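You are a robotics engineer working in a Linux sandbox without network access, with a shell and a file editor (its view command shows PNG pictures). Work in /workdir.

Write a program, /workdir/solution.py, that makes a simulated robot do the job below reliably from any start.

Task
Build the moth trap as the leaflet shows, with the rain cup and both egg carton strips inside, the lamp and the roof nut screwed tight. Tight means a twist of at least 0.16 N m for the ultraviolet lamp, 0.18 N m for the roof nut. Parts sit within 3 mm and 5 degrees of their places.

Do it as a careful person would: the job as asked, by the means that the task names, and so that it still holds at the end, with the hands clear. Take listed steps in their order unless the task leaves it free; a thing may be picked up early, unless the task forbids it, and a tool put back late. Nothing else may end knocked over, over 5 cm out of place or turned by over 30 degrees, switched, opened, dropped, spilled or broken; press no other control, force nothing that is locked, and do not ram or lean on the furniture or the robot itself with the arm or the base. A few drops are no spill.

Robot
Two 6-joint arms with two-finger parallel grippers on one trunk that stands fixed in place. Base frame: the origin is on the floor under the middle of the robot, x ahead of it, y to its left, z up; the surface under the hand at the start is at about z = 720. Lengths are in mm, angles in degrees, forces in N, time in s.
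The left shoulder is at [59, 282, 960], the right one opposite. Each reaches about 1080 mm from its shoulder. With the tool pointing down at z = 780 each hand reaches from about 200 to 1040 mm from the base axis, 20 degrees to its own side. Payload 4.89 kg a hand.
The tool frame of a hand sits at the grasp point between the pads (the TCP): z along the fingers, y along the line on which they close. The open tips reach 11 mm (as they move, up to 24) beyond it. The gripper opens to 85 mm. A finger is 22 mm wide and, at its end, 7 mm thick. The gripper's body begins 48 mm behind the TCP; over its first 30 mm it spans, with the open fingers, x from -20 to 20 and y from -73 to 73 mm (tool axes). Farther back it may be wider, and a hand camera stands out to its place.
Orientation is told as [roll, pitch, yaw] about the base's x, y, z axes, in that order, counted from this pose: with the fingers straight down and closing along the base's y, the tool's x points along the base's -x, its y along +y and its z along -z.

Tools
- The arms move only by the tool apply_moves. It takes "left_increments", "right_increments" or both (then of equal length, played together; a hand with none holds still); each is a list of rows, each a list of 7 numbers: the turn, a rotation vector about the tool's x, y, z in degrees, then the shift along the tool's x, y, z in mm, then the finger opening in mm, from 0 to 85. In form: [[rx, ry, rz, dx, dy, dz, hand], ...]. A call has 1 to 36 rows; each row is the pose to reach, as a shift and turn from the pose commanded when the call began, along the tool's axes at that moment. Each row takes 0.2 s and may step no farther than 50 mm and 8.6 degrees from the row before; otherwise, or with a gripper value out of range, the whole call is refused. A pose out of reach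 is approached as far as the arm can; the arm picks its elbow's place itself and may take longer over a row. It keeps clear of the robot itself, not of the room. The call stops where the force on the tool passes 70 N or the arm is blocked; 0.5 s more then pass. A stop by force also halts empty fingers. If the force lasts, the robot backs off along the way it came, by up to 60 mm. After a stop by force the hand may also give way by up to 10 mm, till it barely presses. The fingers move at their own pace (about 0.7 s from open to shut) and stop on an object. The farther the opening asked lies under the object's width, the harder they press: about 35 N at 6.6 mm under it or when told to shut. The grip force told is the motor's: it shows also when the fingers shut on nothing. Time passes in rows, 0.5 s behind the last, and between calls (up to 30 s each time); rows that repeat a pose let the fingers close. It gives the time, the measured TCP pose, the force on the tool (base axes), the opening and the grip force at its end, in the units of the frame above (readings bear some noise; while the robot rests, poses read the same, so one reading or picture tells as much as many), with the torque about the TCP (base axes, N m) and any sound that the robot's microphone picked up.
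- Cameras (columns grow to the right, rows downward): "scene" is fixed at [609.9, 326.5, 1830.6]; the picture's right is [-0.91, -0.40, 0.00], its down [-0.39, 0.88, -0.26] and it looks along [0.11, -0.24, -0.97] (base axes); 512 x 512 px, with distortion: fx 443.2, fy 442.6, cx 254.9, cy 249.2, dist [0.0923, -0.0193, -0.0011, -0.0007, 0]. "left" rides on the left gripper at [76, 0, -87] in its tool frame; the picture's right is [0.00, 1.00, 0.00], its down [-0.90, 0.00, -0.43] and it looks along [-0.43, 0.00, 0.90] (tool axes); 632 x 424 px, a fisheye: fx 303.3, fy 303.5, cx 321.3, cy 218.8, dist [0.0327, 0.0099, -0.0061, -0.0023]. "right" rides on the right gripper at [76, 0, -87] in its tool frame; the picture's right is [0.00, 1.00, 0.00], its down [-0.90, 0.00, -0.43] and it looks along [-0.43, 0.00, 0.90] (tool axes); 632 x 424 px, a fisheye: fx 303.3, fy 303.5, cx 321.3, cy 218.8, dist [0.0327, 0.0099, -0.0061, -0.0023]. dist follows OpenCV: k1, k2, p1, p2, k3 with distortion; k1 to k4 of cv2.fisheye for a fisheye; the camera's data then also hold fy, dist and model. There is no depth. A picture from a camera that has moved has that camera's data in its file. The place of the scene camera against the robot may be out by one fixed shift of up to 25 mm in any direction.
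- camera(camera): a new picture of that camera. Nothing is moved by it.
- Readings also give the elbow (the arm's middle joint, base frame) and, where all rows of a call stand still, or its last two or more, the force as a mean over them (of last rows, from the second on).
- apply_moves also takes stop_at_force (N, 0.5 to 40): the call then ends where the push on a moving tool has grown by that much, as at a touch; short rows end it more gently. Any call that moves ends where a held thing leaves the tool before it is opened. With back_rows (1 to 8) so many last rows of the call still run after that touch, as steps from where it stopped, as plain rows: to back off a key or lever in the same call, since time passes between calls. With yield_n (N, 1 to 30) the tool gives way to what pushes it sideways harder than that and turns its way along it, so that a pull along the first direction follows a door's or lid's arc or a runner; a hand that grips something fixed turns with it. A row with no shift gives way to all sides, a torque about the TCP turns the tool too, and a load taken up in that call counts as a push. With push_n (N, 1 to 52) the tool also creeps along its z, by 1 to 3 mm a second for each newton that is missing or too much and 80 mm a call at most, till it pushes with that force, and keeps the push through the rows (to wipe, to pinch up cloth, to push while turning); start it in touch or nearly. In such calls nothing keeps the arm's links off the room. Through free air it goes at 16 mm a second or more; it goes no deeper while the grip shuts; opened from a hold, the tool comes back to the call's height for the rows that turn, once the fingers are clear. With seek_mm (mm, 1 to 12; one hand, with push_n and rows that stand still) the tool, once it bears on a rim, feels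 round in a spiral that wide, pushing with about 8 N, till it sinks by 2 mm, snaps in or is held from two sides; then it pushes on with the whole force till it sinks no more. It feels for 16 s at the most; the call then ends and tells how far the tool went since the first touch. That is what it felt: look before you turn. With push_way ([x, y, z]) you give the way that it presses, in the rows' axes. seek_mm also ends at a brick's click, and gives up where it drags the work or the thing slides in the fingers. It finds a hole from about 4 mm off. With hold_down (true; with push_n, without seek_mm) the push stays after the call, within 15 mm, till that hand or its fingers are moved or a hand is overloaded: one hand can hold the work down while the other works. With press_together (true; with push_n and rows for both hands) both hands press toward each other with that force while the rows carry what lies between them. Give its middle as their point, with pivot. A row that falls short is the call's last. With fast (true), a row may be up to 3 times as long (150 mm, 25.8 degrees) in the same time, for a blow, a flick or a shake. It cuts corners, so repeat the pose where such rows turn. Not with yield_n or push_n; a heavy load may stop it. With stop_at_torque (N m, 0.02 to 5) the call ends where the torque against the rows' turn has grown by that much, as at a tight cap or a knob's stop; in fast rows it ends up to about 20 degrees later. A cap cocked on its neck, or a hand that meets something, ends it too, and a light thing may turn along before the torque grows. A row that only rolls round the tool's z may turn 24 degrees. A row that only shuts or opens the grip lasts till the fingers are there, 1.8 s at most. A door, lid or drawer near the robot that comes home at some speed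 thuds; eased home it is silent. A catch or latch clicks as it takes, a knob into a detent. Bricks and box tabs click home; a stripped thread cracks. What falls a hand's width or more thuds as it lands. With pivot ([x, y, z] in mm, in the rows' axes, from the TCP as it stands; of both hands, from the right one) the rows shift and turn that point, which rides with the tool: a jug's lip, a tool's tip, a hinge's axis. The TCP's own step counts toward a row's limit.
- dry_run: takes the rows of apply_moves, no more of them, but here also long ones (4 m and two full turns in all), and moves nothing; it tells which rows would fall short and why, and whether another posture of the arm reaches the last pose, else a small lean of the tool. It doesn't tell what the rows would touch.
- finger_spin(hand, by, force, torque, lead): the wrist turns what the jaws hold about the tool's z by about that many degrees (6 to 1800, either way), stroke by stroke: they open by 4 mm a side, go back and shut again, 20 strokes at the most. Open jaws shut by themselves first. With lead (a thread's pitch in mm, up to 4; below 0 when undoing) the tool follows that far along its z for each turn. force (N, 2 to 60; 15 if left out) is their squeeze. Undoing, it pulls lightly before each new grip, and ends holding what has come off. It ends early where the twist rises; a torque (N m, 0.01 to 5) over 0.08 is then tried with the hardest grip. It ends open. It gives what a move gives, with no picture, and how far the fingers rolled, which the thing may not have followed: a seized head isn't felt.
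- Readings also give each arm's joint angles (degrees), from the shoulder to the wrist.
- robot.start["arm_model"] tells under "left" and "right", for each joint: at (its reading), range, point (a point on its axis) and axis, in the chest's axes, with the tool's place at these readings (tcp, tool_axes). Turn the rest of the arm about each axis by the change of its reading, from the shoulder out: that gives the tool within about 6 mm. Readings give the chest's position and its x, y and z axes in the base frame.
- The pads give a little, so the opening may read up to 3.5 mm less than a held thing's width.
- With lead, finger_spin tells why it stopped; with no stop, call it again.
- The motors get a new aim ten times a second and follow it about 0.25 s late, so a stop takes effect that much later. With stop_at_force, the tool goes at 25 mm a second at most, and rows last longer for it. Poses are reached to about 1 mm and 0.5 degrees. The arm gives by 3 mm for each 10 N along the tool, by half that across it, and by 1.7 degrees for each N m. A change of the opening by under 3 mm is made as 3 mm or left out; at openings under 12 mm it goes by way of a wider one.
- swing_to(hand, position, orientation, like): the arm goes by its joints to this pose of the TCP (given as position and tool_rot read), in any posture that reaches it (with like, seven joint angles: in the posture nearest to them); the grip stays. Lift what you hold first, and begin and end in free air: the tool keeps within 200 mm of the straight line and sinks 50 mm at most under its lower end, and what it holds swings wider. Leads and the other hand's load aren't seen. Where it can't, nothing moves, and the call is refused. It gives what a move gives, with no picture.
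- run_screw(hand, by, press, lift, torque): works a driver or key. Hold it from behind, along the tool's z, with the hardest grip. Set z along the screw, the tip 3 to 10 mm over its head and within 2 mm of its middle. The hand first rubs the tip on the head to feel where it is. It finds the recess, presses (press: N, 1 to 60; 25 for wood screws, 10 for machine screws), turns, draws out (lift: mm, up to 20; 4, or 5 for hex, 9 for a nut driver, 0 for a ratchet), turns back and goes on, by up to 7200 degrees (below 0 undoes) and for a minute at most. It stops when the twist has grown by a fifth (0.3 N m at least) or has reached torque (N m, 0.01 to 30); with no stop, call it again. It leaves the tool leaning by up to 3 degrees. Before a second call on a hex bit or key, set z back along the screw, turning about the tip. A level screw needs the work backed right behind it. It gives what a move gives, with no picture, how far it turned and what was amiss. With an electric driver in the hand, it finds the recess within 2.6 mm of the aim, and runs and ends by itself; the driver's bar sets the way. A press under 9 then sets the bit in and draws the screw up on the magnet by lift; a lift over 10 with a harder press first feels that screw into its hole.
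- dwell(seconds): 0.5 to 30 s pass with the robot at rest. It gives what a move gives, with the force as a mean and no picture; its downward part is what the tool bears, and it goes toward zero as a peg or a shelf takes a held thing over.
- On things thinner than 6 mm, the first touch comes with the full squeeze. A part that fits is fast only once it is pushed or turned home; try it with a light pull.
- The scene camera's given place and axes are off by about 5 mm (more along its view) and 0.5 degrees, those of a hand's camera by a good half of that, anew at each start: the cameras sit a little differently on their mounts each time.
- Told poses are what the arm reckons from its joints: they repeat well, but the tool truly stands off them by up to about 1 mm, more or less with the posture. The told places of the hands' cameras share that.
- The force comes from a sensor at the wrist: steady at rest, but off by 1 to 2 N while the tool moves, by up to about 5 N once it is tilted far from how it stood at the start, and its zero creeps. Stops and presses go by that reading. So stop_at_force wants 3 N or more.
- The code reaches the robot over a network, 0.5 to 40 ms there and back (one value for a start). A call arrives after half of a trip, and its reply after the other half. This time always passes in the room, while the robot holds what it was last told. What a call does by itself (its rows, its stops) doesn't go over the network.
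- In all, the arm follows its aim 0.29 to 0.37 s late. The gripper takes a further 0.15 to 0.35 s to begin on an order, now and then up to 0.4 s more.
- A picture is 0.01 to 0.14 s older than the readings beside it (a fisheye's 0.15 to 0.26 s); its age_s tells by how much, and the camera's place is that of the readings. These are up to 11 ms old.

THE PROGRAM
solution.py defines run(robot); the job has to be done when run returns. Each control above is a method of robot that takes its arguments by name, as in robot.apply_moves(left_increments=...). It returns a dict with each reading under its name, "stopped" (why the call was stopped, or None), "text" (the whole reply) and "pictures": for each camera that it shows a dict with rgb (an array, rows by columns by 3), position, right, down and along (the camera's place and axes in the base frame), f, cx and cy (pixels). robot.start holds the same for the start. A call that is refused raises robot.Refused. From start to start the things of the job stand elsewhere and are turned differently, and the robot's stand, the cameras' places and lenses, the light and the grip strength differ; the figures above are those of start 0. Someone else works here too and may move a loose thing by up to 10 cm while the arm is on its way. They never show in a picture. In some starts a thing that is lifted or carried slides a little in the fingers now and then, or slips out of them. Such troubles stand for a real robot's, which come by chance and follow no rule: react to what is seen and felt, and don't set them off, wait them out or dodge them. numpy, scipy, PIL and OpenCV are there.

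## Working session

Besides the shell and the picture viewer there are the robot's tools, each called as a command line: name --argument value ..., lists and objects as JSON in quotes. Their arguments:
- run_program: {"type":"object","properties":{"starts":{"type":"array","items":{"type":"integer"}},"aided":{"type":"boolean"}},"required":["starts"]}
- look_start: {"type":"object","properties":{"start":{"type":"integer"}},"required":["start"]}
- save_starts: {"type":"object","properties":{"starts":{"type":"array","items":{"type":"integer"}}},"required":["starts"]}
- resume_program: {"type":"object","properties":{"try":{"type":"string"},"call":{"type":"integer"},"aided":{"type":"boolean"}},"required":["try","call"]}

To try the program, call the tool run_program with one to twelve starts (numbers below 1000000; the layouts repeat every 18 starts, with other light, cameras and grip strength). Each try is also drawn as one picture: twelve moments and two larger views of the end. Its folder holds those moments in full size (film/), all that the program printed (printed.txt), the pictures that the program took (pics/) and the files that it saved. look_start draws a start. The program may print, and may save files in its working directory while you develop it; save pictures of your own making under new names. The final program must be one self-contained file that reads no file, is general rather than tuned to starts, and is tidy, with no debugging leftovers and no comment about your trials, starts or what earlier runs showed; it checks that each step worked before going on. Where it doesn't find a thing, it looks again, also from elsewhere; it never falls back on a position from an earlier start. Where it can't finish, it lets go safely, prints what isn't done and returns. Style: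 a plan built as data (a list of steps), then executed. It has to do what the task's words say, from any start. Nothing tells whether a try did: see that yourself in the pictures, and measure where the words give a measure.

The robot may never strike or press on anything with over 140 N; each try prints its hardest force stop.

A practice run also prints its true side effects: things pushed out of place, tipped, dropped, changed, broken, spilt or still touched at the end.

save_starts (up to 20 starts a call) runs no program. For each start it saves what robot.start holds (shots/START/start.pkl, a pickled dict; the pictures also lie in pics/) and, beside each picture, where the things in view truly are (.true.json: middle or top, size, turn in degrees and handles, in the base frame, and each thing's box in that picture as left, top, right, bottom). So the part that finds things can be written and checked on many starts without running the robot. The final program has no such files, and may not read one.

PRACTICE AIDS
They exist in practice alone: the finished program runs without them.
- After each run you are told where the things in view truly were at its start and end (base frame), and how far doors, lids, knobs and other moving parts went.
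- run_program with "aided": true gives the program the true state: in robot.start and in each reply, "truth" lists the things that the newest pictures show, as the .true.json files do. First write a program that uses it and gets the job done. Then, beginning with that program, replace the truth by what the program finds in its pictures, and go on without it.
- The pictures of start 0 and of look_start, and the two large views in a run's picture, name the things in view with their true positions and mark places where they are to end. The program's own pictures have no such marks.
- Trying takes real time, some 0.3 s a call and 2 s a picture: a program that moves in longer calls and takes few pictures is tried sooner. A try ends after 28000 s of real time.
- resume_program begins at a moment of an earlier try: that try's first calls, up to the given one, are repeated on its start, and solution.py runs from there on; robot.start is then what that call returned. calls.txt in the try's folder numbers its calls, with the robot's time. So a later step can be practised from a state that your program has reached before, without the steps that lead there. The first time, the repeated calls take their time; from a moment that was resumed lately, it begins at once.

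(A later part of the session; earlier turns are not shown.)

```bash
cd /workdir && cat src/p6*.py src/p7*.py
```

```text
# ---------------------------------------------------------------- the steps of the job

def workable(bench, pose, reach):
    """Whether a tub at this pose is near enough to the shoulders of the arms that will bring these kinds of parts."""
    def distance(hand, place):
        return math.hypot(*(place[:2, 3] - hand.shoulder[:2]))
    return all(distance(min(bench.hands, key=lambda hand: distance(hand, part.pose)), pose) <= most
               for shape, most in reach.items() for part in bench.loose(shape))


def swept(tub, goal):
    """The tub at stations along its way to the goal."""
    way, swing = (goal - tub.pose)[:3, 3], wrap(yaw_of(goal) - yaw_of(tub.pose))
    return [Part(TUB, shift(*(share * way)) @ tub.pose @ turn(z=share * swing)) for share in (0.25, 0.5, 0.75, 1)]


def building_spot(bench, tub, reach):
    """A workable spot for the tub, with the least to be cleared away; and what that is."""
    others = [part for part in bench.besides(tub) if not part.fitted]
    patches = [footprint(part.shape.half, part.pose) for part in others]
    points, firsts = np.vstack(patches), np.cumsum([0] + [len(patch) for patch in patches[:-1]])
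    penalty = np.array([{RACK: 1e6, VANE: 1e6, LAMP: 1e6, LID: 300, ROOF: 140}.get(part.shape, 100) for part in others])
    least, best = 1e6, None
    for x, y, swing in lattice((685, 880), (-235, 170), (-45, 45), spacing=15):
        goal = upright(x, y, tub.pose[2, 3], yaw_of(tub.pose) + swing)
        if not workable(bench, goal, reach) or bench.on_table(footprint(TUB.half, goal)).min() < 15:
            continue
        distances = [level_distance(TUB.half, carried(inverse(station.pose), points)) for station in swept(tub, goal)]
        room = np.minimum.reduceat(np.min(distances, axis=0), firsts)
        final_room = np.minimum.reduceat(distances[-1], firsts)
        blocked = (room < 6) | (final_room < 14)
        cost = penalty @ blocked + 0.15 * apart(goal, tub.pose) + 0.25 * abs(swing) - final_room[~blocked].min(initial=40)
        if cost < least:
            least, best = cost, (goal, [part for part, block in zip(others, blocked) if block])
    if not best:
        raise Trouble('there is no room for the tub within reach')
    return best


def draw_tub_near(bench, reach):
    """Slides the tub to where the arms can work on it, clearing its way first."""
    tub = bench.find(TUB) if not bench.fitted(TUB) else bench.fitted(TUB)[0]
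    tub.fitted = True
    for _ in range(3):
        if workable(bench, shift(-3) @ tub.pose, reach):
            return
        goal, in_the_way = building_spot(bench, tub, reach)
        for part in in_the_way:
            set_aside(bench, part, swept(tub, goal))
        hand = take(bench, tub, grips(TUB.grip, (0,)), Goal([goal]))
        if not hand:
            raise Trouble('the tub cannot be gripped')
        start = tub.pose
        goal, in_the_way = building_spot(bench, tub, reach)
        if not in_the_way:
            hand.move(goal @ inverse(hand.grasp), 5, stop_at_force=20)
        end = standing(tub.pose, start[2, 3])
        let_go(hand, tub)
        tub.pose = start
        bench.shift_part(tub, end)
    raise Trouble('the tub does not come within reach')


def find_fences(bench):
    """Looks into the tub to tell which way its fences run."""
    tub = bench.fitted(TUB)[0]
    hand = min(bench.hands, key=lambda hand: hand.posture(tool_pose(*tub.pose[:3, 3], 0))[0])
    hand.opening, views = 85, []
    for yaw in (20, -60):
        bench.travel(hand, hand.drawn_in(tool_pose(*tub.pose[:2, 3], bench.table + 150, yaw * hand.sign)))
        views.append(hand.look())
        bench.follow(views[-1], tub)
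    ways = [fit(views, FENCES, tub.pose @ turn(z=yaw), STANDING * [0.01, 0.01, 1, 1, 1, 0.01], 2.5) for yaw in (0, 90)]
    tub.pose = tub.pose @ turn(z=90 * (ways[1].support > ways[0].support))


@dataclass
class Seat:
    """A place in the trap."""
    shape: Shape                # the kind of part that goes there
    base: Shape                 # the part that takes it
    pose: np.ndarray            # in that part's frame
    socket: Socket
    headroom: float             # how far over this pose the part is clear of the trap
    reach: dict                 # what draw_tub_near must see to first
    blind: bool = False         # the part hides the base from the hand that holds it
    pitch: float = 0            # of its thread
    twist: float = 0            # in N m, to which it is tightened


def goal_of(bench, seat):
    return Goal(likenesses(seat.shape, bench.fitted(seat.base)[0].pose @ seat.pose), seat.headroom)


def measure_base(bench, hand, seat, tool):
    """Measures the base from two sides, with the hand turned as at this pose at the seat."""
    base = bench.fitted(seat.base)[0]
    tool = inverse(base.pose) @ tool
    high = bench.look_down_on(hand, base, shift(z=seat.headroom + 50 * seat.blind) @ base.pose @ tool)
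    if bench.follow(high, base) > 15:
        raise Trouble(f'the {base.shape.name} has been moved')
    bench.travel(hand, shift(z=seat.headroom) @ base.pose @ tool)
    if not seat.blind:
        hand.go(shift(z=seat.socket.rim + seat.socket.slack + 8) @ base.pose @ tool, 20)
    if not bench.refine([high, bench.look(hand)], base):
        raise Lost(base, 'is not where it was')


def check_trap_stays(bench, hand, tool):
    """Looks past a wide load at the side of the trap, which must be where it was measured."""
    part = (bench.fitted(LID) or bench.fitted(TUB))[0]
    found = fit([bench.look_down_on(hand, part, tool, 190)], part.shape, part.pose, NEAR, 5, bench.besides(part))
    if found.expected > 25 and found.support < 0.4:
        raise Lost(part, 'is not where it was')


def fetch(bench, seat):
    """Picks up a part for the seat; gives the hand."""
    part = bench.find(seat.shape)
    options = grips(part.grip, (0, -8, 8, -16, 16) if seat.shape in (CUP, LID, ROOF) else (0,))
    if not choose_grip(bench, part, options, goal_of(bench, seat)) and part.shape is not VANE:
        set_aside(bench, part)
    choice = choose_grip(bench, part, options, goal_of(bench, seat))
    if not choice:
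        raise Trouble(f'the {part.shape.name} cannot be gripped')
    hand, grip = choice
    if seat.blind:
        hand.opening = 85
        measure_base(bench, hand, seat, best_pose(bench, hand, part, inverse(grip), goal_of(bench, seat))[1] @ grip)
    if not take(bench, part, options, goal_of(bench, seat), [hand]):
        raise Trouble(f'the {part.shape.name} has moved out of reach')
    lift(hand, 30)
    return hand


def line_up(bench, hand, seat):
    """Holds the load over the seat; gives the pose that it is to end in."""
    base = bench.fitted(seat.base)[0]
    least, home = best_pose(bench, hand, hand.load, hand.grasp, goal_of(bench, seat))
    if least == math.inf:
        raise Trouble(f'the {hand.load.shape.name} cannot be brought to its place')
    place, tool = inverse(base.pose) @ home, home @ inverse(hand.grasp)
    if seat.blind:
        check_trap_stays(bench, hand, shift(z=seat.headroom) @ tool)
        bench.travel(hand, shift(z=seat.socket.rim + 16) @ tool)
        bench.look(hand)
    else:
        measure_base(bench, hand, seat, tool)
    return base.pose @ place


def screw_home(hand, seat):
    """Starts the thread under a light push, then spins the part until the wrist feels the twist."""
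    part, start, hand.load = hand.load, hand.pose, None
    length = 360 * seat.socket.inside / seat.pitch
    for _ in range(3):
        for _ in range(5):
            hand.play([hand.pose @ turn(z=angle) for angle in (8, 16, 24, 24)], push_n=6)
        rolled, tight = 120, False
        while rolled < length + 360 and not tight:
            text = hand.call('finger_spin', hand=hand.side, by=1080, force=20, torque=seat.twist, lead=seat.pitch)['text']
            rolled += max(90, abs(float(re.search(r'rolled: (-?[\d.]+)', text).group(1))))
            tight = 'rose' in text
        if tight and rolled > 0.4 * length:
            return
        if tight:                   # it has jammed askew
            hand.call('finger_spin', hand=hand.side, by=-rolled, force=40, lead=-seat.pitch)
        hand.set_opening(part.grip.opening)
        hand.go(start)
        hand.set_opening(part.grip.width - part.grip.squeeze)
    hand.load = part
    raise Trouble(f'the {part.shape.name} does not come tight')


def confirm(bench, hand, part):
    """Checks in pictures that the part, which was felt to go home, sits there now that the hand has let go."""
    views, hand.opening = [hand.look()], 85
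    for height, aside, limit in ((60, 70 * (part.shape is VANE), 3), (0, 110, 6)):
        views.append(bench.look_down_on(hand, part, shift(z=height) @ hand.pose, aside))
        fits = [fit(views, part.shape, part.pose @ turn(*tip), LOOSE, 3.5, bench.besides(part)) for tip in [(0, 0)] + ring(2, 4)]
        found = max(fits, key=lambda f: f.score)
        x, y, z = Part(part.shape, found.pose).middle - part.middle
        in_place = math.hypot(x, y, max(z, 0)) < limit and tilt_of(found.pose) < limit + 1     # it cannot be under its seat
        if in_place and found.good:
            return
    if not in_place or found.support < part.shape.proof - 0.15:
        part.fitted, part.fallen = False, True
        raise Lost(part, 'does not sit in its place')


def install(bench, seat):
    """Fetches a part, fits it into its seat and checks that it sits there."""
    draw_tub_near(bench, seat.reach)
    hand = fetch(bench, seat)
    part, home = hand.load, line_up(bench, hand, seat)
    feel_in(hand, seat.socket, home)
    if seat.pitch:
        screw_home(hand, seat)
    let_go(hand, part)
    part.pose, part.fitted = home, True
    if not seat.pitch:
        confirm(bench, hand, part)


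# ---------------------------------------------------------------- the plan

ATTEMPTS = 9


def make_plan():
    """The steps of the job in the leaflet's order: what is done, the function that does it, and its arguments."""
    within = {CUP: 880, STRIP: 845}
    on_top = {LID: 860, LAMP: 850, VANE: 785, ROOF: 866, NUT: 866}
    cup = Seat(CUP, TUB, shift(z=4), Socket(16, force=8), 90, within)
    strips = [Seat(STRIP, TUB, shift(0, y, 4), Socket(5, inside=2.5), 90, within) for y in (50, -50)]
    lid = Seat(LID, TUB, shift(z=48), Socket(15, inside=2.5, force=38, feel=False), 45, on_top, blind=True)
    lamp = Seat(LAMP, LID, shift(z=44), Socket(12, inside=10.5), 45, {}, pitch=3, twist=0.24)
    vanes = [Seat(VANE, LID, turn(z=angle) @ shift(51.5, 0, 30), Socket(15, force=13, slack=22), 160, {})
             for angle in (0, 90, 180, 270)]
    roof = Seat(ROOF, LAMP, shift(z=92), Socket(30), 45, {}, blind=True)
    nut = Seat(NUT, ROOF, shift(z=20), Socket(10, inside=8.5), 30, {}, pitch=1, twist=0.26)
    return [
        ('find the parts', Bench.survey),
        ('bring the tub within reach', draw_tub_near, within),
        ('find its fences', find_fences),
        ('set the rain cup on its peg', install, cup),
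        *[(f'lay egg carton strip {number} in its fence', install, seat) for number, seat in enumerate(strips, 1)],
        ('press the funnel lid on', install, lid),
        ('screw the lamp in tight', install, lamp),
        *[(f'stand vane {number} in its slot', install, seat) for number, seat in enumerate(vanes, 1)],
        ('put the roof on', install, roof),
        ('screw the roof nut on tight', install, nut),
    ]


def empty_hand(bench, hand):
    """Takes the hand up from wherever it was stopped, and puts down what it holds."""
    if hand.grip_force > 4 and (not hand.load or hand.load.shape is TUB):
        hand.load = None
        hand.set_opening(min(85, hand.gap + 10))
    height = bench.clear_level(hand, hand.pose[None, :3, 3]) - hand.pose[2, 3]
    if height > 0:
        hand.rise(height, 10)
    if hand.load:
        put_down(bench, hand, resting_place(bench, hand.load))


def recover(bench):
    """After trouble: empties the hands and looks for what is lost."""
    for hand in bench.hands:
        empty_hand(bench, hand)
    for part in [part for part in bench.parts if part.lost]:
        retrieve(bench, part)


def withdraw(bench):
    """Takes both hands, empty, clear of the work."""
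    for hand in bench.hands:
        empty_hand(bench, hand)
        hand.opening = 85
        bench.cruise(hand, tool_pose(480, 500 * hand.sign, 1050, 0))


def unload(bench):
    """Takes what a hand holds back to where it came from, lowers it until it touches and lets it go."""
    for hand in [hand for hand in bench.hands if hand.load]:
        part, tool = hand.load, hand.source @ inverse(hand.grasp)
        bench.travel(hand, shift(z=30) @ tool)
        hand.move(shift(z=-8) @ tool, 2, stop_at_force=4)
        let_go(hand, part)


def carry_out(bench, step, remedy):
    """Does one step, trying again after the remedy if there is trouble; tells whether it was done."""
    words, action, *arguments = step
    for attempt in range(ATTEMPTS):
        try:
            if attempt:
                remedy(bench)
            action(bench, *arguments)
            return True
        except (Trouble, ValueError, IndexError) as trouble:
            print(f'{words}: {trouble}')
    return False


def run(robot):
    bench, plan = Bench(robot), make_plan()
    while plan and carry_out(bench, plan[0], recover):
        plan.pop(0)
    last = ('take the hands clear', withdraw)
    if not carry_out(bench, last, unload):
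        plan.append(last)
    print('Not done: ' + '; '.join(step[0] for step in plan) if plan else 'The moth trap is built.')
```

```bash
cd /workdir && cat dev_hooks.py body_strip.py dev_tail.py mk.sh ev.sh lg.sh; ./ev.sh 036_start59 | tail -60
```

```text
# ================================================================ development only
import pickle, time, os, sys
np.set_printoptions(precision=2, suppress=True, linewidth=200)
LOG = open('log.txt', 'w'); CALLS = [0]
def log(*a):
    LOG.write(' '.join(str(x) for x in a) + '\n'); LOG.flush()
_call = Hand.call
def _logged(self, control, **kw):
    CALLS[0] += 1
    short = {k: (f'{len(v)}r {np.round(v[-1], 1).tolist()}' if k.endswith('increments') else v) for k, v in kw.items()}
    try: return _call(self, control, **kw)
    finally: _report(self, control, short, self.last)
_read = Hand.read
def _rd(self, reply):
    self.last = reply; _read(self, reply)
Hand.read = _rd
def _report(self, control, short, r):
    std = ('time_s', 'left_', 'right_', 'chest')
    extra = [l for l in r['text'].split('\n') if l and not l.startswith(std) and 'joints allow' not in l]
    log(f'#{CALLS[0]} t{r["time_s"]:.0f} {control[:6]} {short} -> p{self.pose[:3,3]} rot{np.array(r[self.side+"_tool_rot"])} F{self.force} T{self.torque} gap{self.gap} gf{r[self.side+"_finger_force"]}', '; '.join(extra))
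Hand.call = _logged
_vinit = View.__init__
def _view(self, picture, lens, tool, gap):
    _vinit(self, picture, lens, tool, gap); self.picture = picture
View.__init__ = _view
def _looked(self):
    CALLS[0] += 1
    r = self.robot.camera(camera=self.side); self.truth = r.get('truth')
    v = View(r['pictures'][self.side], self.lens, self.pose, self.gap); v.name = f'{CALLS[0]:03d}{self.side[0]}'
    pickle.dump(dict(truth=self.truth, picture=v.picture, tool=self.pose, gap=self.gap, side=self.side, error=self.lens.error, mount=self.lens.mount, table_colour=self.lens.table_colour), open(v.name + '.pkl', 'wb'))
    log(f'#{CALLS[0]} look {v.name}')
    return v
Hand.look = _looked

_fit = fit
def fit(views, shape, guess, freedom=STANDING, span=8, others=()):
    f = _fit(views, shape, guess, freedom, span, others)
    who = sys._getframe(1).f_code.co_name
    if who not in ('<genexpr>', '<listcomp>', 'look', 'detect', 'detect_fallen', 'detect_vanes'):
        log(f'     fit {who[:6]}{len(views)} {shape.name.split()[-1]} s{f.support:.2f}/{f.count} at {f.pose[:3,3].round(1)} yaw {yaw_of(f.pose):.1f} d{six_of(inverse(guess) @ f.pose).round(1)}')
        FITS.append((views[-1].name, shape.name, f.pose)); pickle.dump(FITS, open('fits.pkl', 'wb'))
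    return f
_slide = Hand.note_slide
def _slid(self, drop):
    log('! slid', round(drop, 1)); _slide(self, drop)
Hand.note_slide = _slid
_lower = lower
def lower(hand, home, force):
    r = _lower(hand, home, force); log('   left', force, six_of(inverse(home) @ hand.load.pose).round(1), 'F', hand.force, 'T', hand.torque, bool(hand.stopped)); return r
def tell(hand, *names):
    log('! truth', [(t['name'].split()[-1], t['centre'], t['yaw'], t['tilt']) for t in hand.truth or [] if any(t['name'].endswith(n) for n in names)])
FITS = []; BENCH = []
_binit = Bench.__init__
def _bi(self, robot):
    _binit(self, robot); BENCH.append(self)
Bench.__init__ = _bi
SHAPES = {s.name: s for s in (TUB, LID, STRIP, CUP, NUT, ROOF, LAMP, VANE, RACK)}
def save(b, name):
    st = dict(calls=CALLS[0], table=b.table, room=b.table_room, parts=[(p.shape.name, p.pose, p.fitted, p.lost, p.fallen, p.origin) for p in b.parts],
              hands=[(h.lens.error, h.lens.table_colour, h.lens.mount if h.lens.mounts else None, h.opening, b.parts.index(h.load) if h.load else None, (h.grasp, h.grasp_seen)) for h in b.hands])
    pickle.dump(st, open(f'state_{CALLS[0]}.pkl', 'wb')); log('=====', name, 'state', CALLS[0])
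def restore(b, path):
    st = pickle.load(open(path, 'rb')); b.table, b.table_room = st['table'], st['room']; CALLS[0] = st['calls']
    b.parts = [Part(SHAPES[n], *r) for n, *r in st['parts']]
    for h, (e, c, m, o, l, g) in zip(b.hands, st['hands']):
        h.lens.error, h.lens.table_colour, h.lens.mounts, h.opening, h.load, (h.grasp, h.grasp_seen) = e, c, [m] * 20, o, None if l is None else b.parts[l], g
_print = print
def print(*a):
    import traceback
    if sys.exc_info()[0] and not issubclass(sys.exc_info()[0], Trouble): log(traceback.format_exc())
    _print(*a); log('!', *a); save(BENCH[0], 'trouble')

_install = install
def install(b, seat):
    _install(b, seat); save(b, seat.shape.name)

_locate = Bench.locate
def _loc(self, views, part, x, y):
    t = time.time(); save(self, 'locate'); r = _locate(self, views, part, x, y)
    log('! locate', part.shape.name, r, 'fallen' * part.fallen, part.middle.round(1), 'tilt', round(math.degrees(math.acos(min(1, part.pose[2, 2])))), f'{time.time() - t:.0f}s')
    tell(self.nearest_hand(shift(x, y)), part.shape.name)
    if r: FITS.append((views[-1].name, part.shape.name, part.pose)); pickle.dump(FITS, open('fits.pkl', 'wb'))
    return r
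Bench.locate = _loc
_drag = drag_out
def drag_out(b, part):
    log('! drag', part.shape.name); _drag(b, part)
_choose = choose_grip
def choose_grip(b, part, options, goal, hands=None):
    t = time.time(); r = _choose(b, part, options, goal, hands)
    if part.fallen:
        end = r and best_pose(b, r[0], part, inverse(r[1]), goal)[1]
        log('! choose', part.grip.opening, len(options), len(goal.poses), f'{time.time() - t:.0f}s', r and (r[0].side, 'lean', round(tilt_of(part.pose @ r[1])), round(tilt_of(end @ r[1])), 'to', end[:3, 3].round(), round(tilt_of(end))))
    return r

RNG, DUE, DONE = [], [None], set()
def rng(b):
    if not RNG: RNG.append(np.random.default_rng(int(abs(b.hands[0].lens.error).sum() * 1e5)))
    return RNG[0]
_ldo = Bench.look_down_on
def ldo(self, hand, part, tool, aside=0.0):
    if hand.load and hand.load.shape is STRIP and len(DONE) < 3 and rng(self).random() < 0.8:
        DUE[0] = 1; DONE.add(CALLS[0])
    return _ldo(self, hand, part, tool, aside)
Bench.look_down_on = ldo
_play = Hand.play
def play(self, poses, **options):
    if DUE[0] is None or not self.load or options or len(poses) < 5: return _play(self, poses, **options)
    DUE[0] = None; k = int(len(poses) * RNG[0].uniform(0.3, 1.05))
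    poses = (poses + [poses[-1]] * 5)[:min(36, k + 4)]
    rows = [[*map(float, s[3:]), *map(float, s[:3]), float(self.opening)] for s in (six_of(inverse(self.pose) @ p) for p in poses)]
    for r in rows[k:]: r[6] = min(85., self.gap + 9)
    log('! DROP', self.load.shape.name, (poses[min(k + 2, len(poses) - 1)] @ self.grasp)[:3, 3].round())
    return self.call('apply_moves', **{self.side + '_increments': rows})
Hand.play = play

def run(robot):
    b = Bench(robot)
    for step in make_plan()[:6]:
        if not carry_out(b, step, recover):
            print('FAILED', step[0]); break
    carry_out(b, ('clear', withdraw), unload)

_run = run
def run(robot):
    import traceback
    try: _run(robot)
    except Exception: log(traceback.format_exc()); print('CRASH', traceback.format_exc()[-300:])
#!/bin/bash
cd /workdir; cat src/p*.py dev_hooks.py ${1:-/dev/null} dev_tail.py > solution.py; python -m py_compile solution.py
#!/bin/bash
# ev.sh dir [from to] : event lines, repeats dropped
/workdir/lg.sh $1 ${2:-0} ${3:-9999} 260 | awk '/^#/{n=$1} /^!|^=====.*trouble/{k=$0; sub(/ [0-9]+s$/,"",k); if(!(k in s)){s[k]=1; print n, $0}}' | grep -v 'truth\|=====' | cut -c1-${4:-150}
#!/bin/bash
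# lg.sh dir from to
awk -v a=$2 -v b=$3 '/^#/{n=substr($1,2)+0} n>=a && n<=b' /workdir/runs/$1/log.txt | grep -v "fit detect" | sed -E 's/ +/ /g; s/\[ /[/g; s/ \]/]/g; s/apply_ \{.(left|right)_increments.: ./\1 /; s/-0\.0([],])/0\1/g; s/0\.0([],])/0\1/g; s/, /,/g; s/ \+-\[.*//' | cut -c1-${4:-230}
#68 ! slid -0.3
#89 ! DROP egg carton strip [700. -90. 815.]
#90 ! lay egg carton strip 1 in its fence: the egg carton strip slipped out of the fingers
#97 ! locate egg carton strip True [703.2 -138.6 740.3] tilt 0 8s
#109 ! DROP egg carton strip [692. 58. 815.]
#119 ! locate egg carton strip False fallen [690.5 82.3 834.1] tilt 0 13s
#144 ! locate egg carton strip True fallen [679.8 -80.4 731.7] tilt 104 14s
#144 ! choose 29 101 120 1s ('right','lean',52,52,'to',array([730.,-261.,720.]),0)
#169 ! locate egg carton strip True [730.2 -261.9 740.3] tilt 0 8s
#181 ! DROP egg carton strip [703. 9. 815.]
#191 ! locate egg carton strip False fallen [701.8 33.4 834.6] tilt 1 14s
#212 ! locate egg carton strip True fallen [691. -90. 735.] tilt 114 16s
#212 ! choose 29 109 120 1s None
#212 ! choose 29 109 40 3s ('right','lean',10,14,'to',array([702.,-251.,738.]),90)
#235 ! locate egg carton strip True fallen [681.2 -263.6 731.7] tilt 101 15s
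#235 ! choose 29 174 120 2s ('left','lean',49,52,'to',array([835.,-276.,720.]),0)
#240 ! lay egg carton strip 1 in its fence: the left arm fell short of its aim
#249 ! locate egg carton strip True fallen [681.5 -263.7 732.2] tilt 103 15s
#249 ! choose 29 174 120 2s ('left','lean',51,52,'to',array([835.,-276.,720.]),0)
#263 ! locate egg carton strip True fallen [681.4 -263.5 732.2] tilt 103 16s
#277 ! locate egg carton strip True fallen [681.2 -263.5 732.4] tilt 103 15s
#291 ! locate egg carton strip True fallen [681.3 -263.5 732.] tilt 103 16s
#305 ! locate egg carton strip True fallen [681. -263.6 731.7] tilt 101 16s
#332 ! locate egg carton strip True [834.4 -276.7 740.3] tilt 0 7s
```

```bash
cd /workdir && ./lg.sh 036_start59 333 460 170 | grep -v "^#[0-9]* look" | grep -E "fit|left [0-9]|=====|^!" | head -70; ls runs/036_start59 | head -20
```

```text
 fit refine1 strip s0.59/80 at [835. -276.9 720.7] yaw -119.8 d[-0.5 0.2 0.3 -0. 0. -0.]
 fit refine2 strip s0.59/161 at [834.8 -277. 721.1] yaw -119.9 d[-0.3 0.1 0.8 0. 0. -0.1]
 fit shut_o1 strip s0.54/59 at [835. -276.7 722.6] yaw -120.1 d[0. 0. 1.5 0. 0. -0.]
 fit refine1 tub s1.00/50 at [716.2 108.1 720.2] yaw 22.4 d[-0.3 -0.4 -1. -0. -0. 0.1]
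 fit refine2 tub s0.90/118 at [716. 108.9 720.3] yaw 22.2 d[-0.2 0.4 -0.8 0. 0. -0.1]
 left 5 [0.3 0.3 0.6 0.1 0.2 -0.3] F [0.3 -0.6 1.] T [0.07 -0.05 -0.02] True
 fit confir2 strip s0.44/128 at [697.9 153.4 726.3] yaw 22.1 d[0.1 -1.9 2. 0. -0.7 -0.1]
 fit confir2 strip s0.48/131 at [697.9 153.6 726.] yaw 22.4 d[0.1 -1.7 1.8 -0.3 -0.8 0.2]
 fit confir2 strip s0.43/127 at [698. 153.4 726.1] yaw 22.1 d[0.1 -2. 1.7 -0.1 -2.8 -0.]
 fit confir2 strip s0.44/142 at [698.4 152.1 726.2] yaw 22.4 d[0.1 -3.4 1.8 -5.2 -0.6 0.3]
 fit confir2 strip s0.45/132 at [697.9 153.4 726.3] yaw 22.1 d[0.1 -2. 2. -0. 1.4 -0.]
===== egg carton strip state 357
 fit refine1 strip s0.62/95 at [973.7 -157.3 720.] yaw 48.5 d[0. -1. -0.3 -0. -0. -1.1]
 fit refine2 strip s0.62/135 at [973.2 -156.7 720.5] yaw 49.1 d[0.1 -0.1 0.2 0. -0. -0.4]
 fit shut_o1 strip s0.46/59 at [972.8 -157.1 720.9] yaw 48.8 d[-0. -0. 0.4 -0. -0. 0.]
 fit refine1 strip s0.57/79 at [878.1 -215.1 720.7] yaw 48.1 d[0.3 -0.4 0.4 0. 0. -1.7]
 fit refine2 strip s0.65/180 at [877.9 -214.9 721.3] yaw 49.9 d[0.3 -0. 1. -0. -0. 0.1]
 fit shut_o1 strip s0.51/57 at [877.5 -215.3 721.4] yaw 49.8 d[0. 0. 0.1 -0. -0. -0.]
 fit refine1 tub s0.76/71 at [715.3 108.6 720.5] yaw 22.7 d[-0.8 0.4 0.2 -0. -0. 0.4]
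 fit refine2 tub s0.76/133 at [716.1 108.8 720.7] yaw 22.3 d[-0. 0.3 0.4 -0. -0. -0.]
 left 5 [-0.8 0.3 0.9 0.4 0. 0.] F [0.1 -0.7 0.8] T [0.11 -0.07 -0.01] True
 fit confir2 strip s0.40/108 at [734.4 62.8 724.] yaw -159.2 d[0.5 -0.4 -0.7 -3.9 -0.7 -1.5]
 fit confir2 strip s0.42/96 at [734.4 62.5 724.3] yaw -158.9 d[0.6 -0.2 -0.4 -4.7 -1. -1.1]
 fit confir2 strip s0.41/117 at [736.5 63.4 726.8] yaw -159.3 d[-1.7 -0.2 2. -3.3 3.6 -1.8]
 fit confir2 strip s0.48/138 at [735.3 63.5 720.] yaw -159.5 d[-0.5 -0.6 -4.8 -2.6 0.9 -1.8]
 fit confir2 strip s0.43/118 at [735.2 63.4 722.7] yaw -159.6 d[-0.5 -0.7 -2. -4.3 0.7 -1.7]
 fit confir3 strip s0.48/205 at [735. 63.4 721.8] yaw -159.5 d[-0.3 -0.8 -2.9 -4.4 0.4 -1.8]
 fit confir3 strip s0.47/158 at [734.5 63. 723.4] yaw -159.3 d[0.4 -0.6 -1.3 -5.9 -0.5 -1.5]
 fit confir3 strip s0.50/224 at [735.2 63.5 720.4] yaw -159.3 d[-0.3 -0.8 -4.3 -4.6 -0.6 -1.8]
 fit confir3 strip s0.53/237 at [735.2 63.5 719.8] yaw -159.4 d[-0.5 -0.7 -5. -2.7 1. -1.7]
 fit confir3 strip s0.53/228 at [735.7 63.7 722.5] yaw -159.6 d[-1.1 -0.8 -2.2 -4.4 1.9 -1.8]
===== egg carton strip state 403
#404 t1020 left 2r [0,0,0,0.2,-0.1,-31.0,85.0]'} -> p[480.1 500.8 1050.3] rot[0. 0.2 -0.2] F[-0.1 -0.5 -0.6] T[0.07 -0.03 0.01] gap85.1 gf0.0 
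#405 t1021 left 2r [0,-0.2,-0.2,0.1,-0.8,0.3,85.0]'} -> p[480.6 500. 1049.4] rot[0. 0.2 -0.2] F[-0.2 -0.9 -0.8] T[0.14 -0.05 0.02] gap85.1 gf0.2 
005l.pkl
008l.pkl
010l.pkl
012l.pkl
016r.pkl
019r.pkl
021r.pkl
023r.pkl
028l.pkl
031l.pkl
035l.pkl
042l.pkl
044l.pkl
049r.pkl
052r.pkl
056r.pkl
060r.pkl
063r.pkl
074r.pkl
077r.pkl
```

```bash
cd /workdir && ./lg.sh 036_start59 385 403 200 | cut -c1-190; cat sx.py; ls runs/036_start59/*.pkl | tail -30 | xargs -n1 basename | tr '\n' ' '; ls runs/036_start59 | grep -v pkl
```

```text
#385 t991 right 2r [0,0,0,0,0,0,0]'} -> p[877.8 -215.4 775.5] rot[0. -0.2 -40.2] F[0.5 -0.5 0.4] T[0.06 0.04 -0.02] gap21.6 gf38.3 
#386 look 386r
 fit shut_o1 strip s0.51/57 at [877.5 -215.3 721.4] yaw 49.8 d[0. 0. 0.1 -0. -0. -0.]
#387 t993 right 7r [0,0,0,-0.1,0,-30,0]','stop_at_force': 40} -> p[877.7 -215.3 805.4] rot[0. -0.2 -40.2] F[0.2 -0.3 -0.9] T[0.02 0.01 -0.02] gap21.6 gf38.0 
#388 t994 right 4r [0,0,0,-0.2,0,-63.1,0]'} -> p[878.1 -215.2 868.6] rot[0. -0.2 -40.2] F[0.3 -0.5 -0.7] T[0.05 0.01 -0.05] gap21.6 gf37.8 
#389 t999 right 21r [-0.5,0,-152.4,401.5,177.7,-1.3,0]'} -> p[685.1 178.9 869.1] rot[0.2 -0.2 112.3] F[0.6 -0.8 -0.3] T[0.1 0.05 -0.01] gap21.6 gf38.0 
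#390 look 390r
#391 t1002 right 7r [0.2,0,0,126.6,-2.1,0.1,0]'} -> p[734.9 62.5 868.3] rot[0.2 -0.2 112.2] F[0.4 -0.1 -0.4] T[0. 0.04 -0.01] gap21.6 gf38.1 
#392 t1003 right 5r [0.2,0,-0.1,0.2,-0.5,72.8,0]'} -> p[735.3 62.8 795.5] rot[-0.1 -0.4 112.3] F[0.1 -0.2 0.1] T[0.02 -0.01 -0.02] gap21.6 gf38.3 
#393 look 393r
 fit refine1 tub s0.76/71 at [715.3 108.6 720.5] yaw 22.7 d[-0.8 0.4 0.2 -0. -0. 0.4]
 fit refine2 tub s0.76/133 at [716.1 108.8 720.7] yaw 22.3 d[-0. 0.3 0.4 -0. -0. -0.]
#394 t1005 right 2r [-0.1,0.2,0,-0.2,0.3,5.6,0]'} -> p[735.2 62.9 789.7] rot[-0.1 -0.4 112.3] F[0.2 -0.3 0.1] T[0.02 -0.01 -0.02] gap21.6 gf38.0 
#395 t1008 right 21r [-0.1,0.2,0,0,0.3,19.3,0]','stop_at_force': 5} -> p[735.6 63.3 779.8] rot[0. 0.2 112.3] F[0.1 -0.7 0.8] T[0.11 -0.07 -0.01] gap21.6 gf37.3 stopped in row 15 (right hand)
 left 5 [-0.8 0.3 0.9 0.4 0. 0.] F [0.1 -0.7 0.8] T [0.11 -0.07 -0.01] True
#396 t1011 right 2r [0,0,0,0,0,0,29.0]'} -> p[734.8 63.1 780.] rot[0. 0.2 112.2] F[-0.4 0.6 2.8] T[0.02 0. -0.02] gap29.7 gf0.0 
#397 t1013 right 7r [0,0,0,0.1,0,-42.0,29.0]'} -> p[734.8 63.4 821.5] rot[0. 0.2 112.2] F[-0.3 -0.5 -1.2] T[0.06 -0.07 -0.03] gap29.7 gf0.1 
#398 look 398r
#399 t1015 right 3r [0,0,0,0.2,0,-60,85.0]'} -> p[734.6 63.4 881.3] rot[-0.1 0.2 112.2] F[0.3 0.4 -0.9] T[-0.07 0. -0.03] gap85.1 gf0.0 
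#400 t1016 right 3r [-0.1,0,0,-75.2,0.7,-0.5,85.0]'} -> p[705.8 132.4 882.] rot[0.1 0. 112.2] F[0.4 -0.5 0.2] T[0.06 0.05 -0.02] gap85.1 gf0.1 
#401 look 401r
 fit confir2 strip s0.40/108 at [734.4 62.8 724.] yaw -159.2 d[0.5 -0.4 -0.7 -3.9 -0.7 -1.5]
 fit confir2 strip s0.42/96 at [734.4 62.5 724.3] yaw -158.9 d[0.6 -0.2 -0.4 -4.7 -1. -1.1]
 fit confir2 strip s0.41/117 at [736.5 63.4 726.8] yaw -159.3 d[-1.7 -0.2 2. -3.3 3.6 -1.8]
 fit confir2 strip s0.48/138 at [735.3 63.5 720.] yaw -159.5 d[-0.5 -0.6 -4.8 -2.6 0.9 -1.8]
 fit confir2 strip s0.43/118 at [735.2 63.4 722.7] yaw -159.6 d[-0.5 -0.7 -2. -4.3 0.7 -1.7]
#402 t1018 right 4r [0,0,0,-0.8,110.3,0,85.0]'} -> p[603.2 90.7 882.1] rot[0.1 0. 112.2] F[0.2 0.3 -0.2] T[-0.04 0. -0.02] gap85.1 gf0.0 
#403 look 403r
 fit confir3 strip s0.48/205 at [735. 63.4 721.8] yaw -159.5 d[-0.3 -0.8 -2.9 -4.4 0.4 -1.8]
 fit confir3 strip s0.47/158 at [734.5 63. 723.4] yaw -159.3 d[0.4 -0.6 -1.3 -5.9 -0.5 -1.5]
 fit confir3 strip s0.50/224 at [735.2 63.5 720.4] yaw -159.3 d[-0.3 -0.8 -4.3 -4.6 -0.6 -1.8]
 fit confir3 strip s0.53/237 at [735.2 63.5 719.8] yaw -159.4 d[-0.5 -0.7 -5. -2.7 1. -1.7]
 fit confir3 strip s0.53/228 at [735.7 63.7 722.5] yaw -159.6 d[-1.1 -0.8 -2.2 -4.4 1.9 -1.8]
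===== egg carton strip state 403
# sx.py scale cols dir:num ...
from vis import *
from dev import tile
import sys
fs=[glob.glob(f'runs/{a.split(":")[0]}/{int(a.split(":")[1]):03d}[lr].pkl')[0] for a in sys.argv[3:]]
tile([overlay(load(f),[],scale=float(sys.argv[1])) for f in fs],int(sys.argv[2]),'v/m.png')
fits.pkl state_110.pkl state_119.pkl state_125.pkl state_131.pkl state_137.pkl state_144.pkl state_169.pkl state_182.pkl state_191.pkl state_197.pkl state_203.pkl state_212.pkl state_235.pkl state_240.pkl state_249.pkl state_254.pkl state_263.pkl state_268.pkl state_277.pkl state_282.pkl state_291.pkl state_296.pkl state_305.pkl state_332.pkl state_357.pkl state_403.pkl state_77.pkl state_90.pkl state_97.pkl calls.txt
film
film.png
log.txt
pics
printed.txt
solution.py
```

```bash
cd /workdir && cat vis.py | head -60; python sx.py 1.6 2 036_start59:393 036_start59:398 036_start59:401 036_start59:403; cat runs/036_start59/printed.txt | tail -5
```

```text
exec(open('/workdir/src/p1_geometry.py').read()); exec(open('/workdir/src/p2_vision.py').read())
import pickle, json, glob, time
np.set_printoptions(precision=2, suppress=True, linewidth=200)
def oldview(f, lens):
    r = pickle.load(open(f, 'rb')); tp, tR, side, w = r['tool']; T = np.eye(4); T[:3, :3] = tR; T[:3, 3] = tp
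    return View(r['pictures'][side], lens, T, w)
def truth(s):
    T = {}
    for c in ('scene', 'left', 'right'):
        for t in json.load(open(f'/workdir/shots/{s%18}/pics/000_{c}.true.json'))['things']: T[(t['name'], tuple(t['centre']))] = t
    return list(T.values())
def load(f, lens=None):
    r = pickle.load(open(f, 'rb'))
    if lens is None:
        lens = Lens(); lens.error = r['error']; lens.table_colour = r['table_colour']; lens.mounts = [r['mount']] * 30
    v = View(r['picture'], lens, r['tool'], r['gap']); v.name = f.split('/')[-1][:-4]
    return v
def overlay(v, items, crop=None, scale=2, gamma=0.75):
    im = cv2.resize((255 * (v.rgb[:, :, ::-1] / 255) ** gamma).astype(np.uint8), None, fx=scale, fy=scale, interpolation=cv2.INTER_CUBIC)
    for sh, pose in items:
        eye = v.pose[:3, 3]; e = sh.edges(carried(inverse(pose), eye)); p = carried(pose, e[:, :3])
        p = p[v.shows(p) & ~hidden(eye, p, pose, sh.solids)]
        for u in v.project(p): cv2.circle(im, tuple(int(round(((c + .5) * scale - .5) * 16)) for c in u), 12, (0, 0, 255), -1, cv2.LINE_AA, 4)
    if crop: im = im[int(crop[1] * scale):int(crop[3] * scale), int(crop[0] * scale):int(crop[2] * scale)].copy()
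    cv2.putText(im, v.name, (4, 14), 0, 0.5, (0, 255, 255), 1)
    return im
lay egg carton strip 1 in its fence: the left arm fell short of its aim
lay egg carton strip 1 in its fence: the left arm fell short of its aim
lay egg carton strip 1 in its fence: the left arm fell short of its aim
lay egg carton strip 1 in its fence: the left arm fell short of its aim
lay egg carton strip 1 in its fence: the left arm fell short of its aim
```

View /workdir/v/m.png

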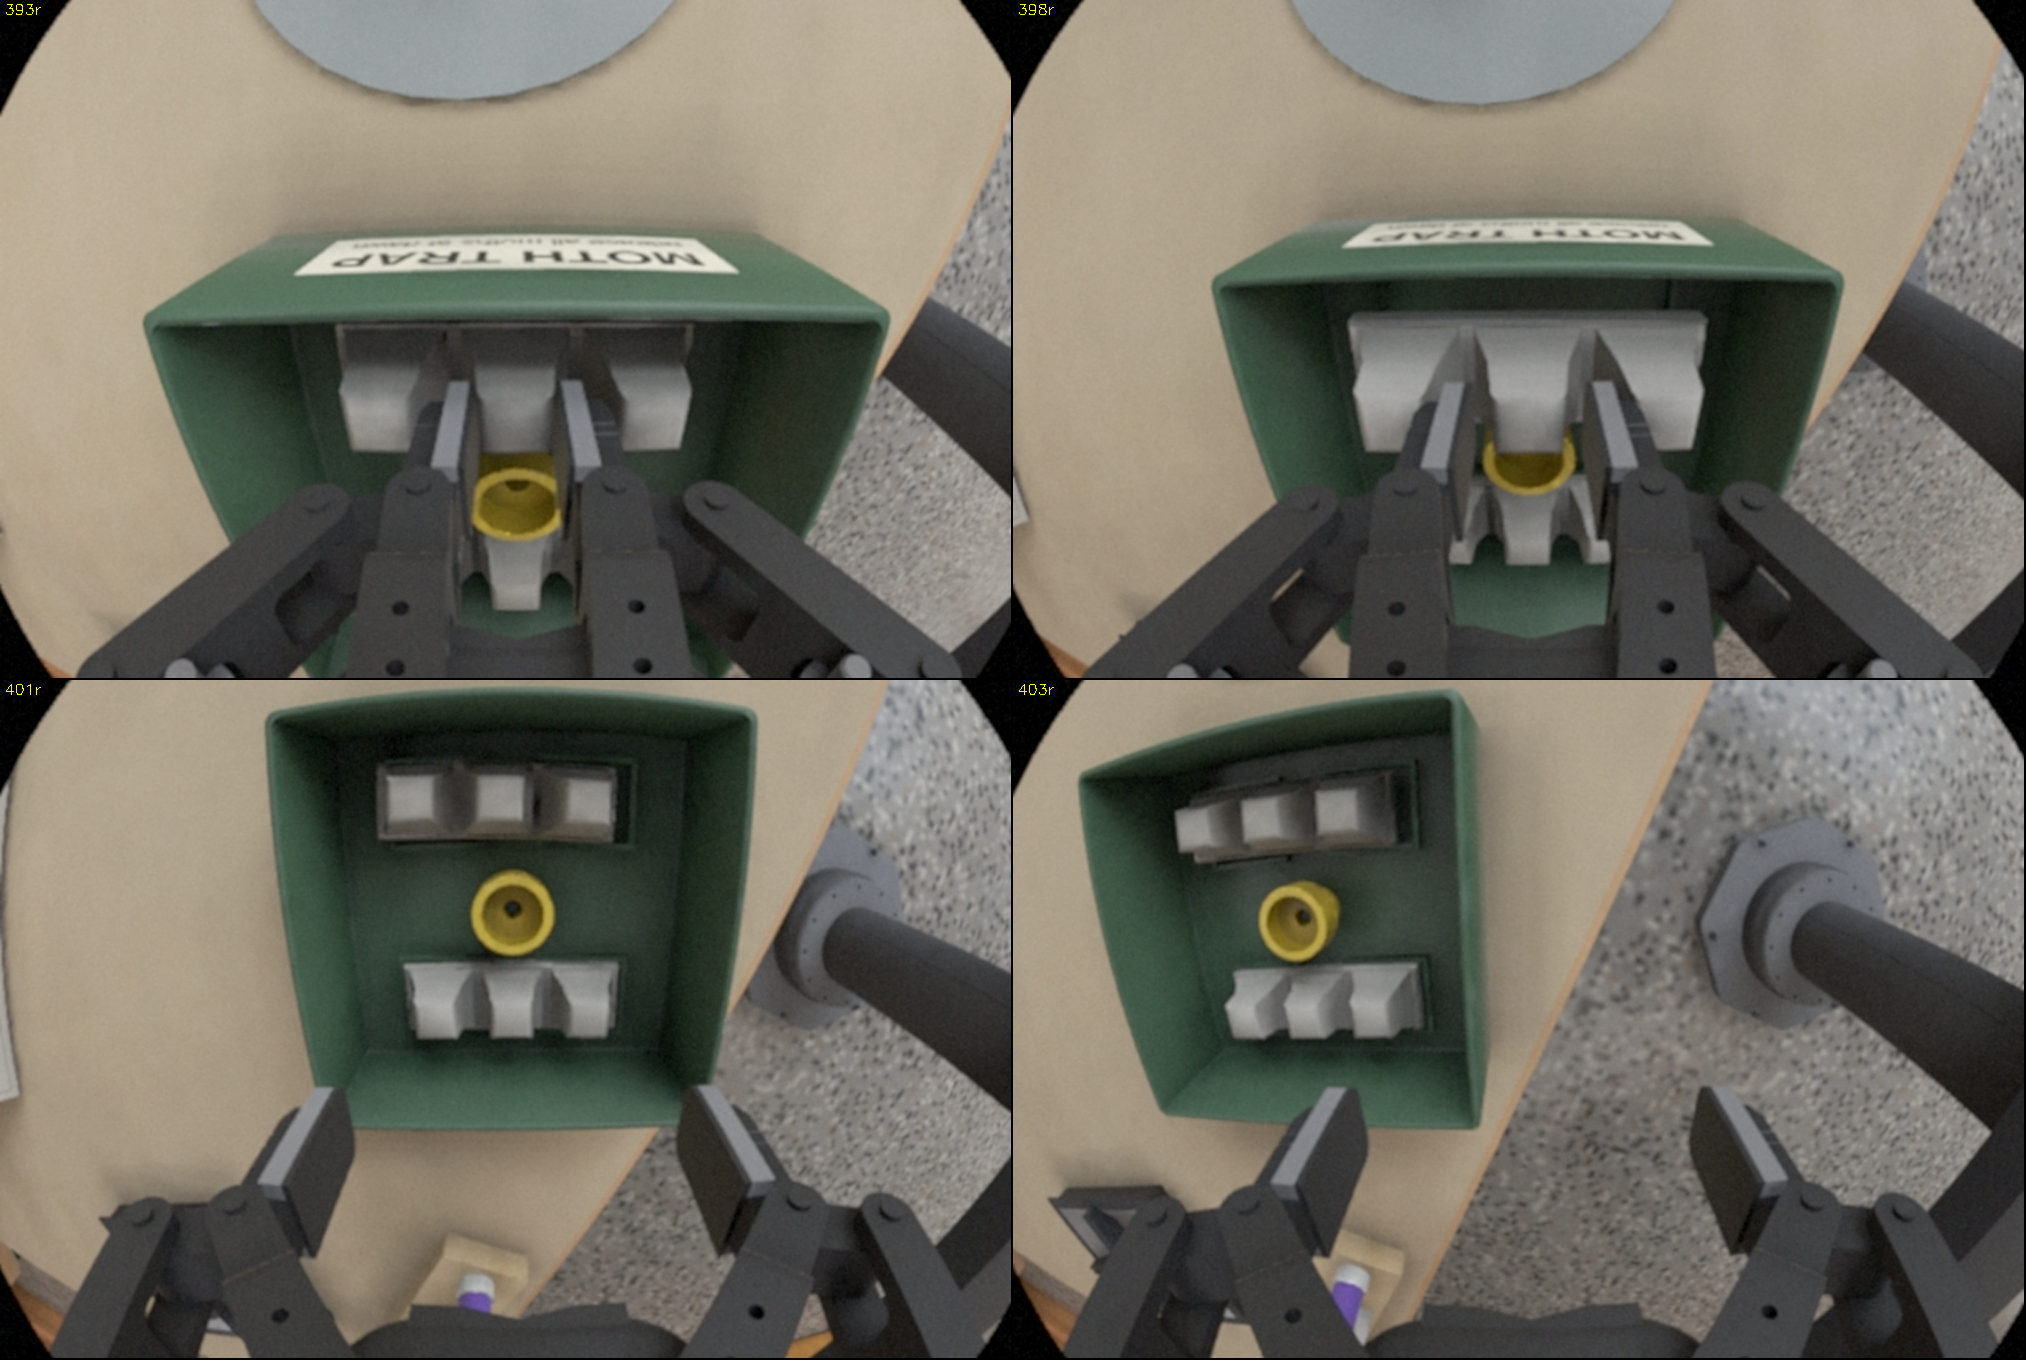

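```bash
cd /workdir && grep -n "Grip(22" src_v*/p1*.py | cut -c1-200; cat st.sh; ls runs | sed 's/_start.*//' | sort -u | tail -12 | tr '\n' ' '; for r in runs/03[0-6]_*; do echo -n "$r: "; grep -o "Grip(22.3, [0-9.]*" $r/solution.py | head -1; done | awk '{print $1,$3}' | tr '\n' ' '
```

```text
src_v4/p1_geometry.py:283:              (55, 18), 40, 180, 'grey', (8,), 0, Grip(22.3, 26, 22.3, 30, (90, 270)))
src_v5/p1_geometry.py:296:              (55, 18), 40, 180, 'grey', (8,), 0, Grip(22.3, 26, 22.3, 30, (90, 270)), proof=0.46)
src_v6/p1_geometry.py:312:              (55, 18), 40, 180, 'grey', (8,), 0, Grip(22.3, 26, 22.3, 30, (90, 270)), proof=0.46)
#!/bin/bash
# st.sh run : strip fates
for d in /workdir/runs/$1_start*; do echo "== ${d##*/}"; python3 - $d/log.txt <<'P'
import sys,re
out=[];n=0;want=False
for l in open(sys.argv[1]):
    l=l.strip()
    if l.startswith('#'): n=l.split()[0]
    if l.startswith('! DROP'): out.append('\n DROP'+n)
    elif l.startswith('! drag'): out.append('drag')
    elif l.startswith('! locate') and 'tub' not in l: out.append(n+':'+re.search(r'tilt (\d+)',l).group(1)+('' if 'True' in l else 'X')); want=True
    elif l.startswith('! truth') and want:
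        want=False; t=eval(l[8:]) ; out[-1]+='/'+','.join(f'{a[3]}@{int(a[1][2])}' for a in t if a[3]>3 or a[1][2]>745)
    elif l.startswith('! choose') and 'None' not in l: out.append('grip'+l.split()[2]+'>'+l.split()[-1][:-1])
    elif l.startswith('! ') and ': the' in l and 'slipped' not in l: out.append('<'+l.split(': the ')[1].replace('egg carton ','')[:40]+'>')
    elif l.startswith('! FAILED'): out.append('FAILED')
print(' '.join(out)[:900])
P
done
025 026 027 028 029 030 031 032 033 034 035 036 runs/030_start44: 26 runs/030_start45: 26 runs/030_start46: 26 runs/030_start47: 26 runs/030_start48: 26 runs/030_start49: 26 runs/031_start50: 26 runs/031_start51: 26 runs/031_start52: 26 runs/031_start53: 26 runs/031_start54: 26 runs/031_start55: 26 runs/032_start56: 26 runs/032_start57: 26 runs/032_start58: 26 runs/032_start59: 26 runs/032_start60: 26 runs/032_start61: 26 runs/032_start62: 26 runs/032_start63: 26 runs/033_start59: 26 runs/034_start50: 29 runs/034_start51: 29 runs/034_start52: 29 runs/034_start56: 29 runs/034_start59: 29 runs/034_start63: 29 runs/035_start59: 29 runs/036_start51: 29 runs/036_start52: 29 runs/036_start56: 29 runs/036_start59: 29 runs/036_start63: 29 
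```

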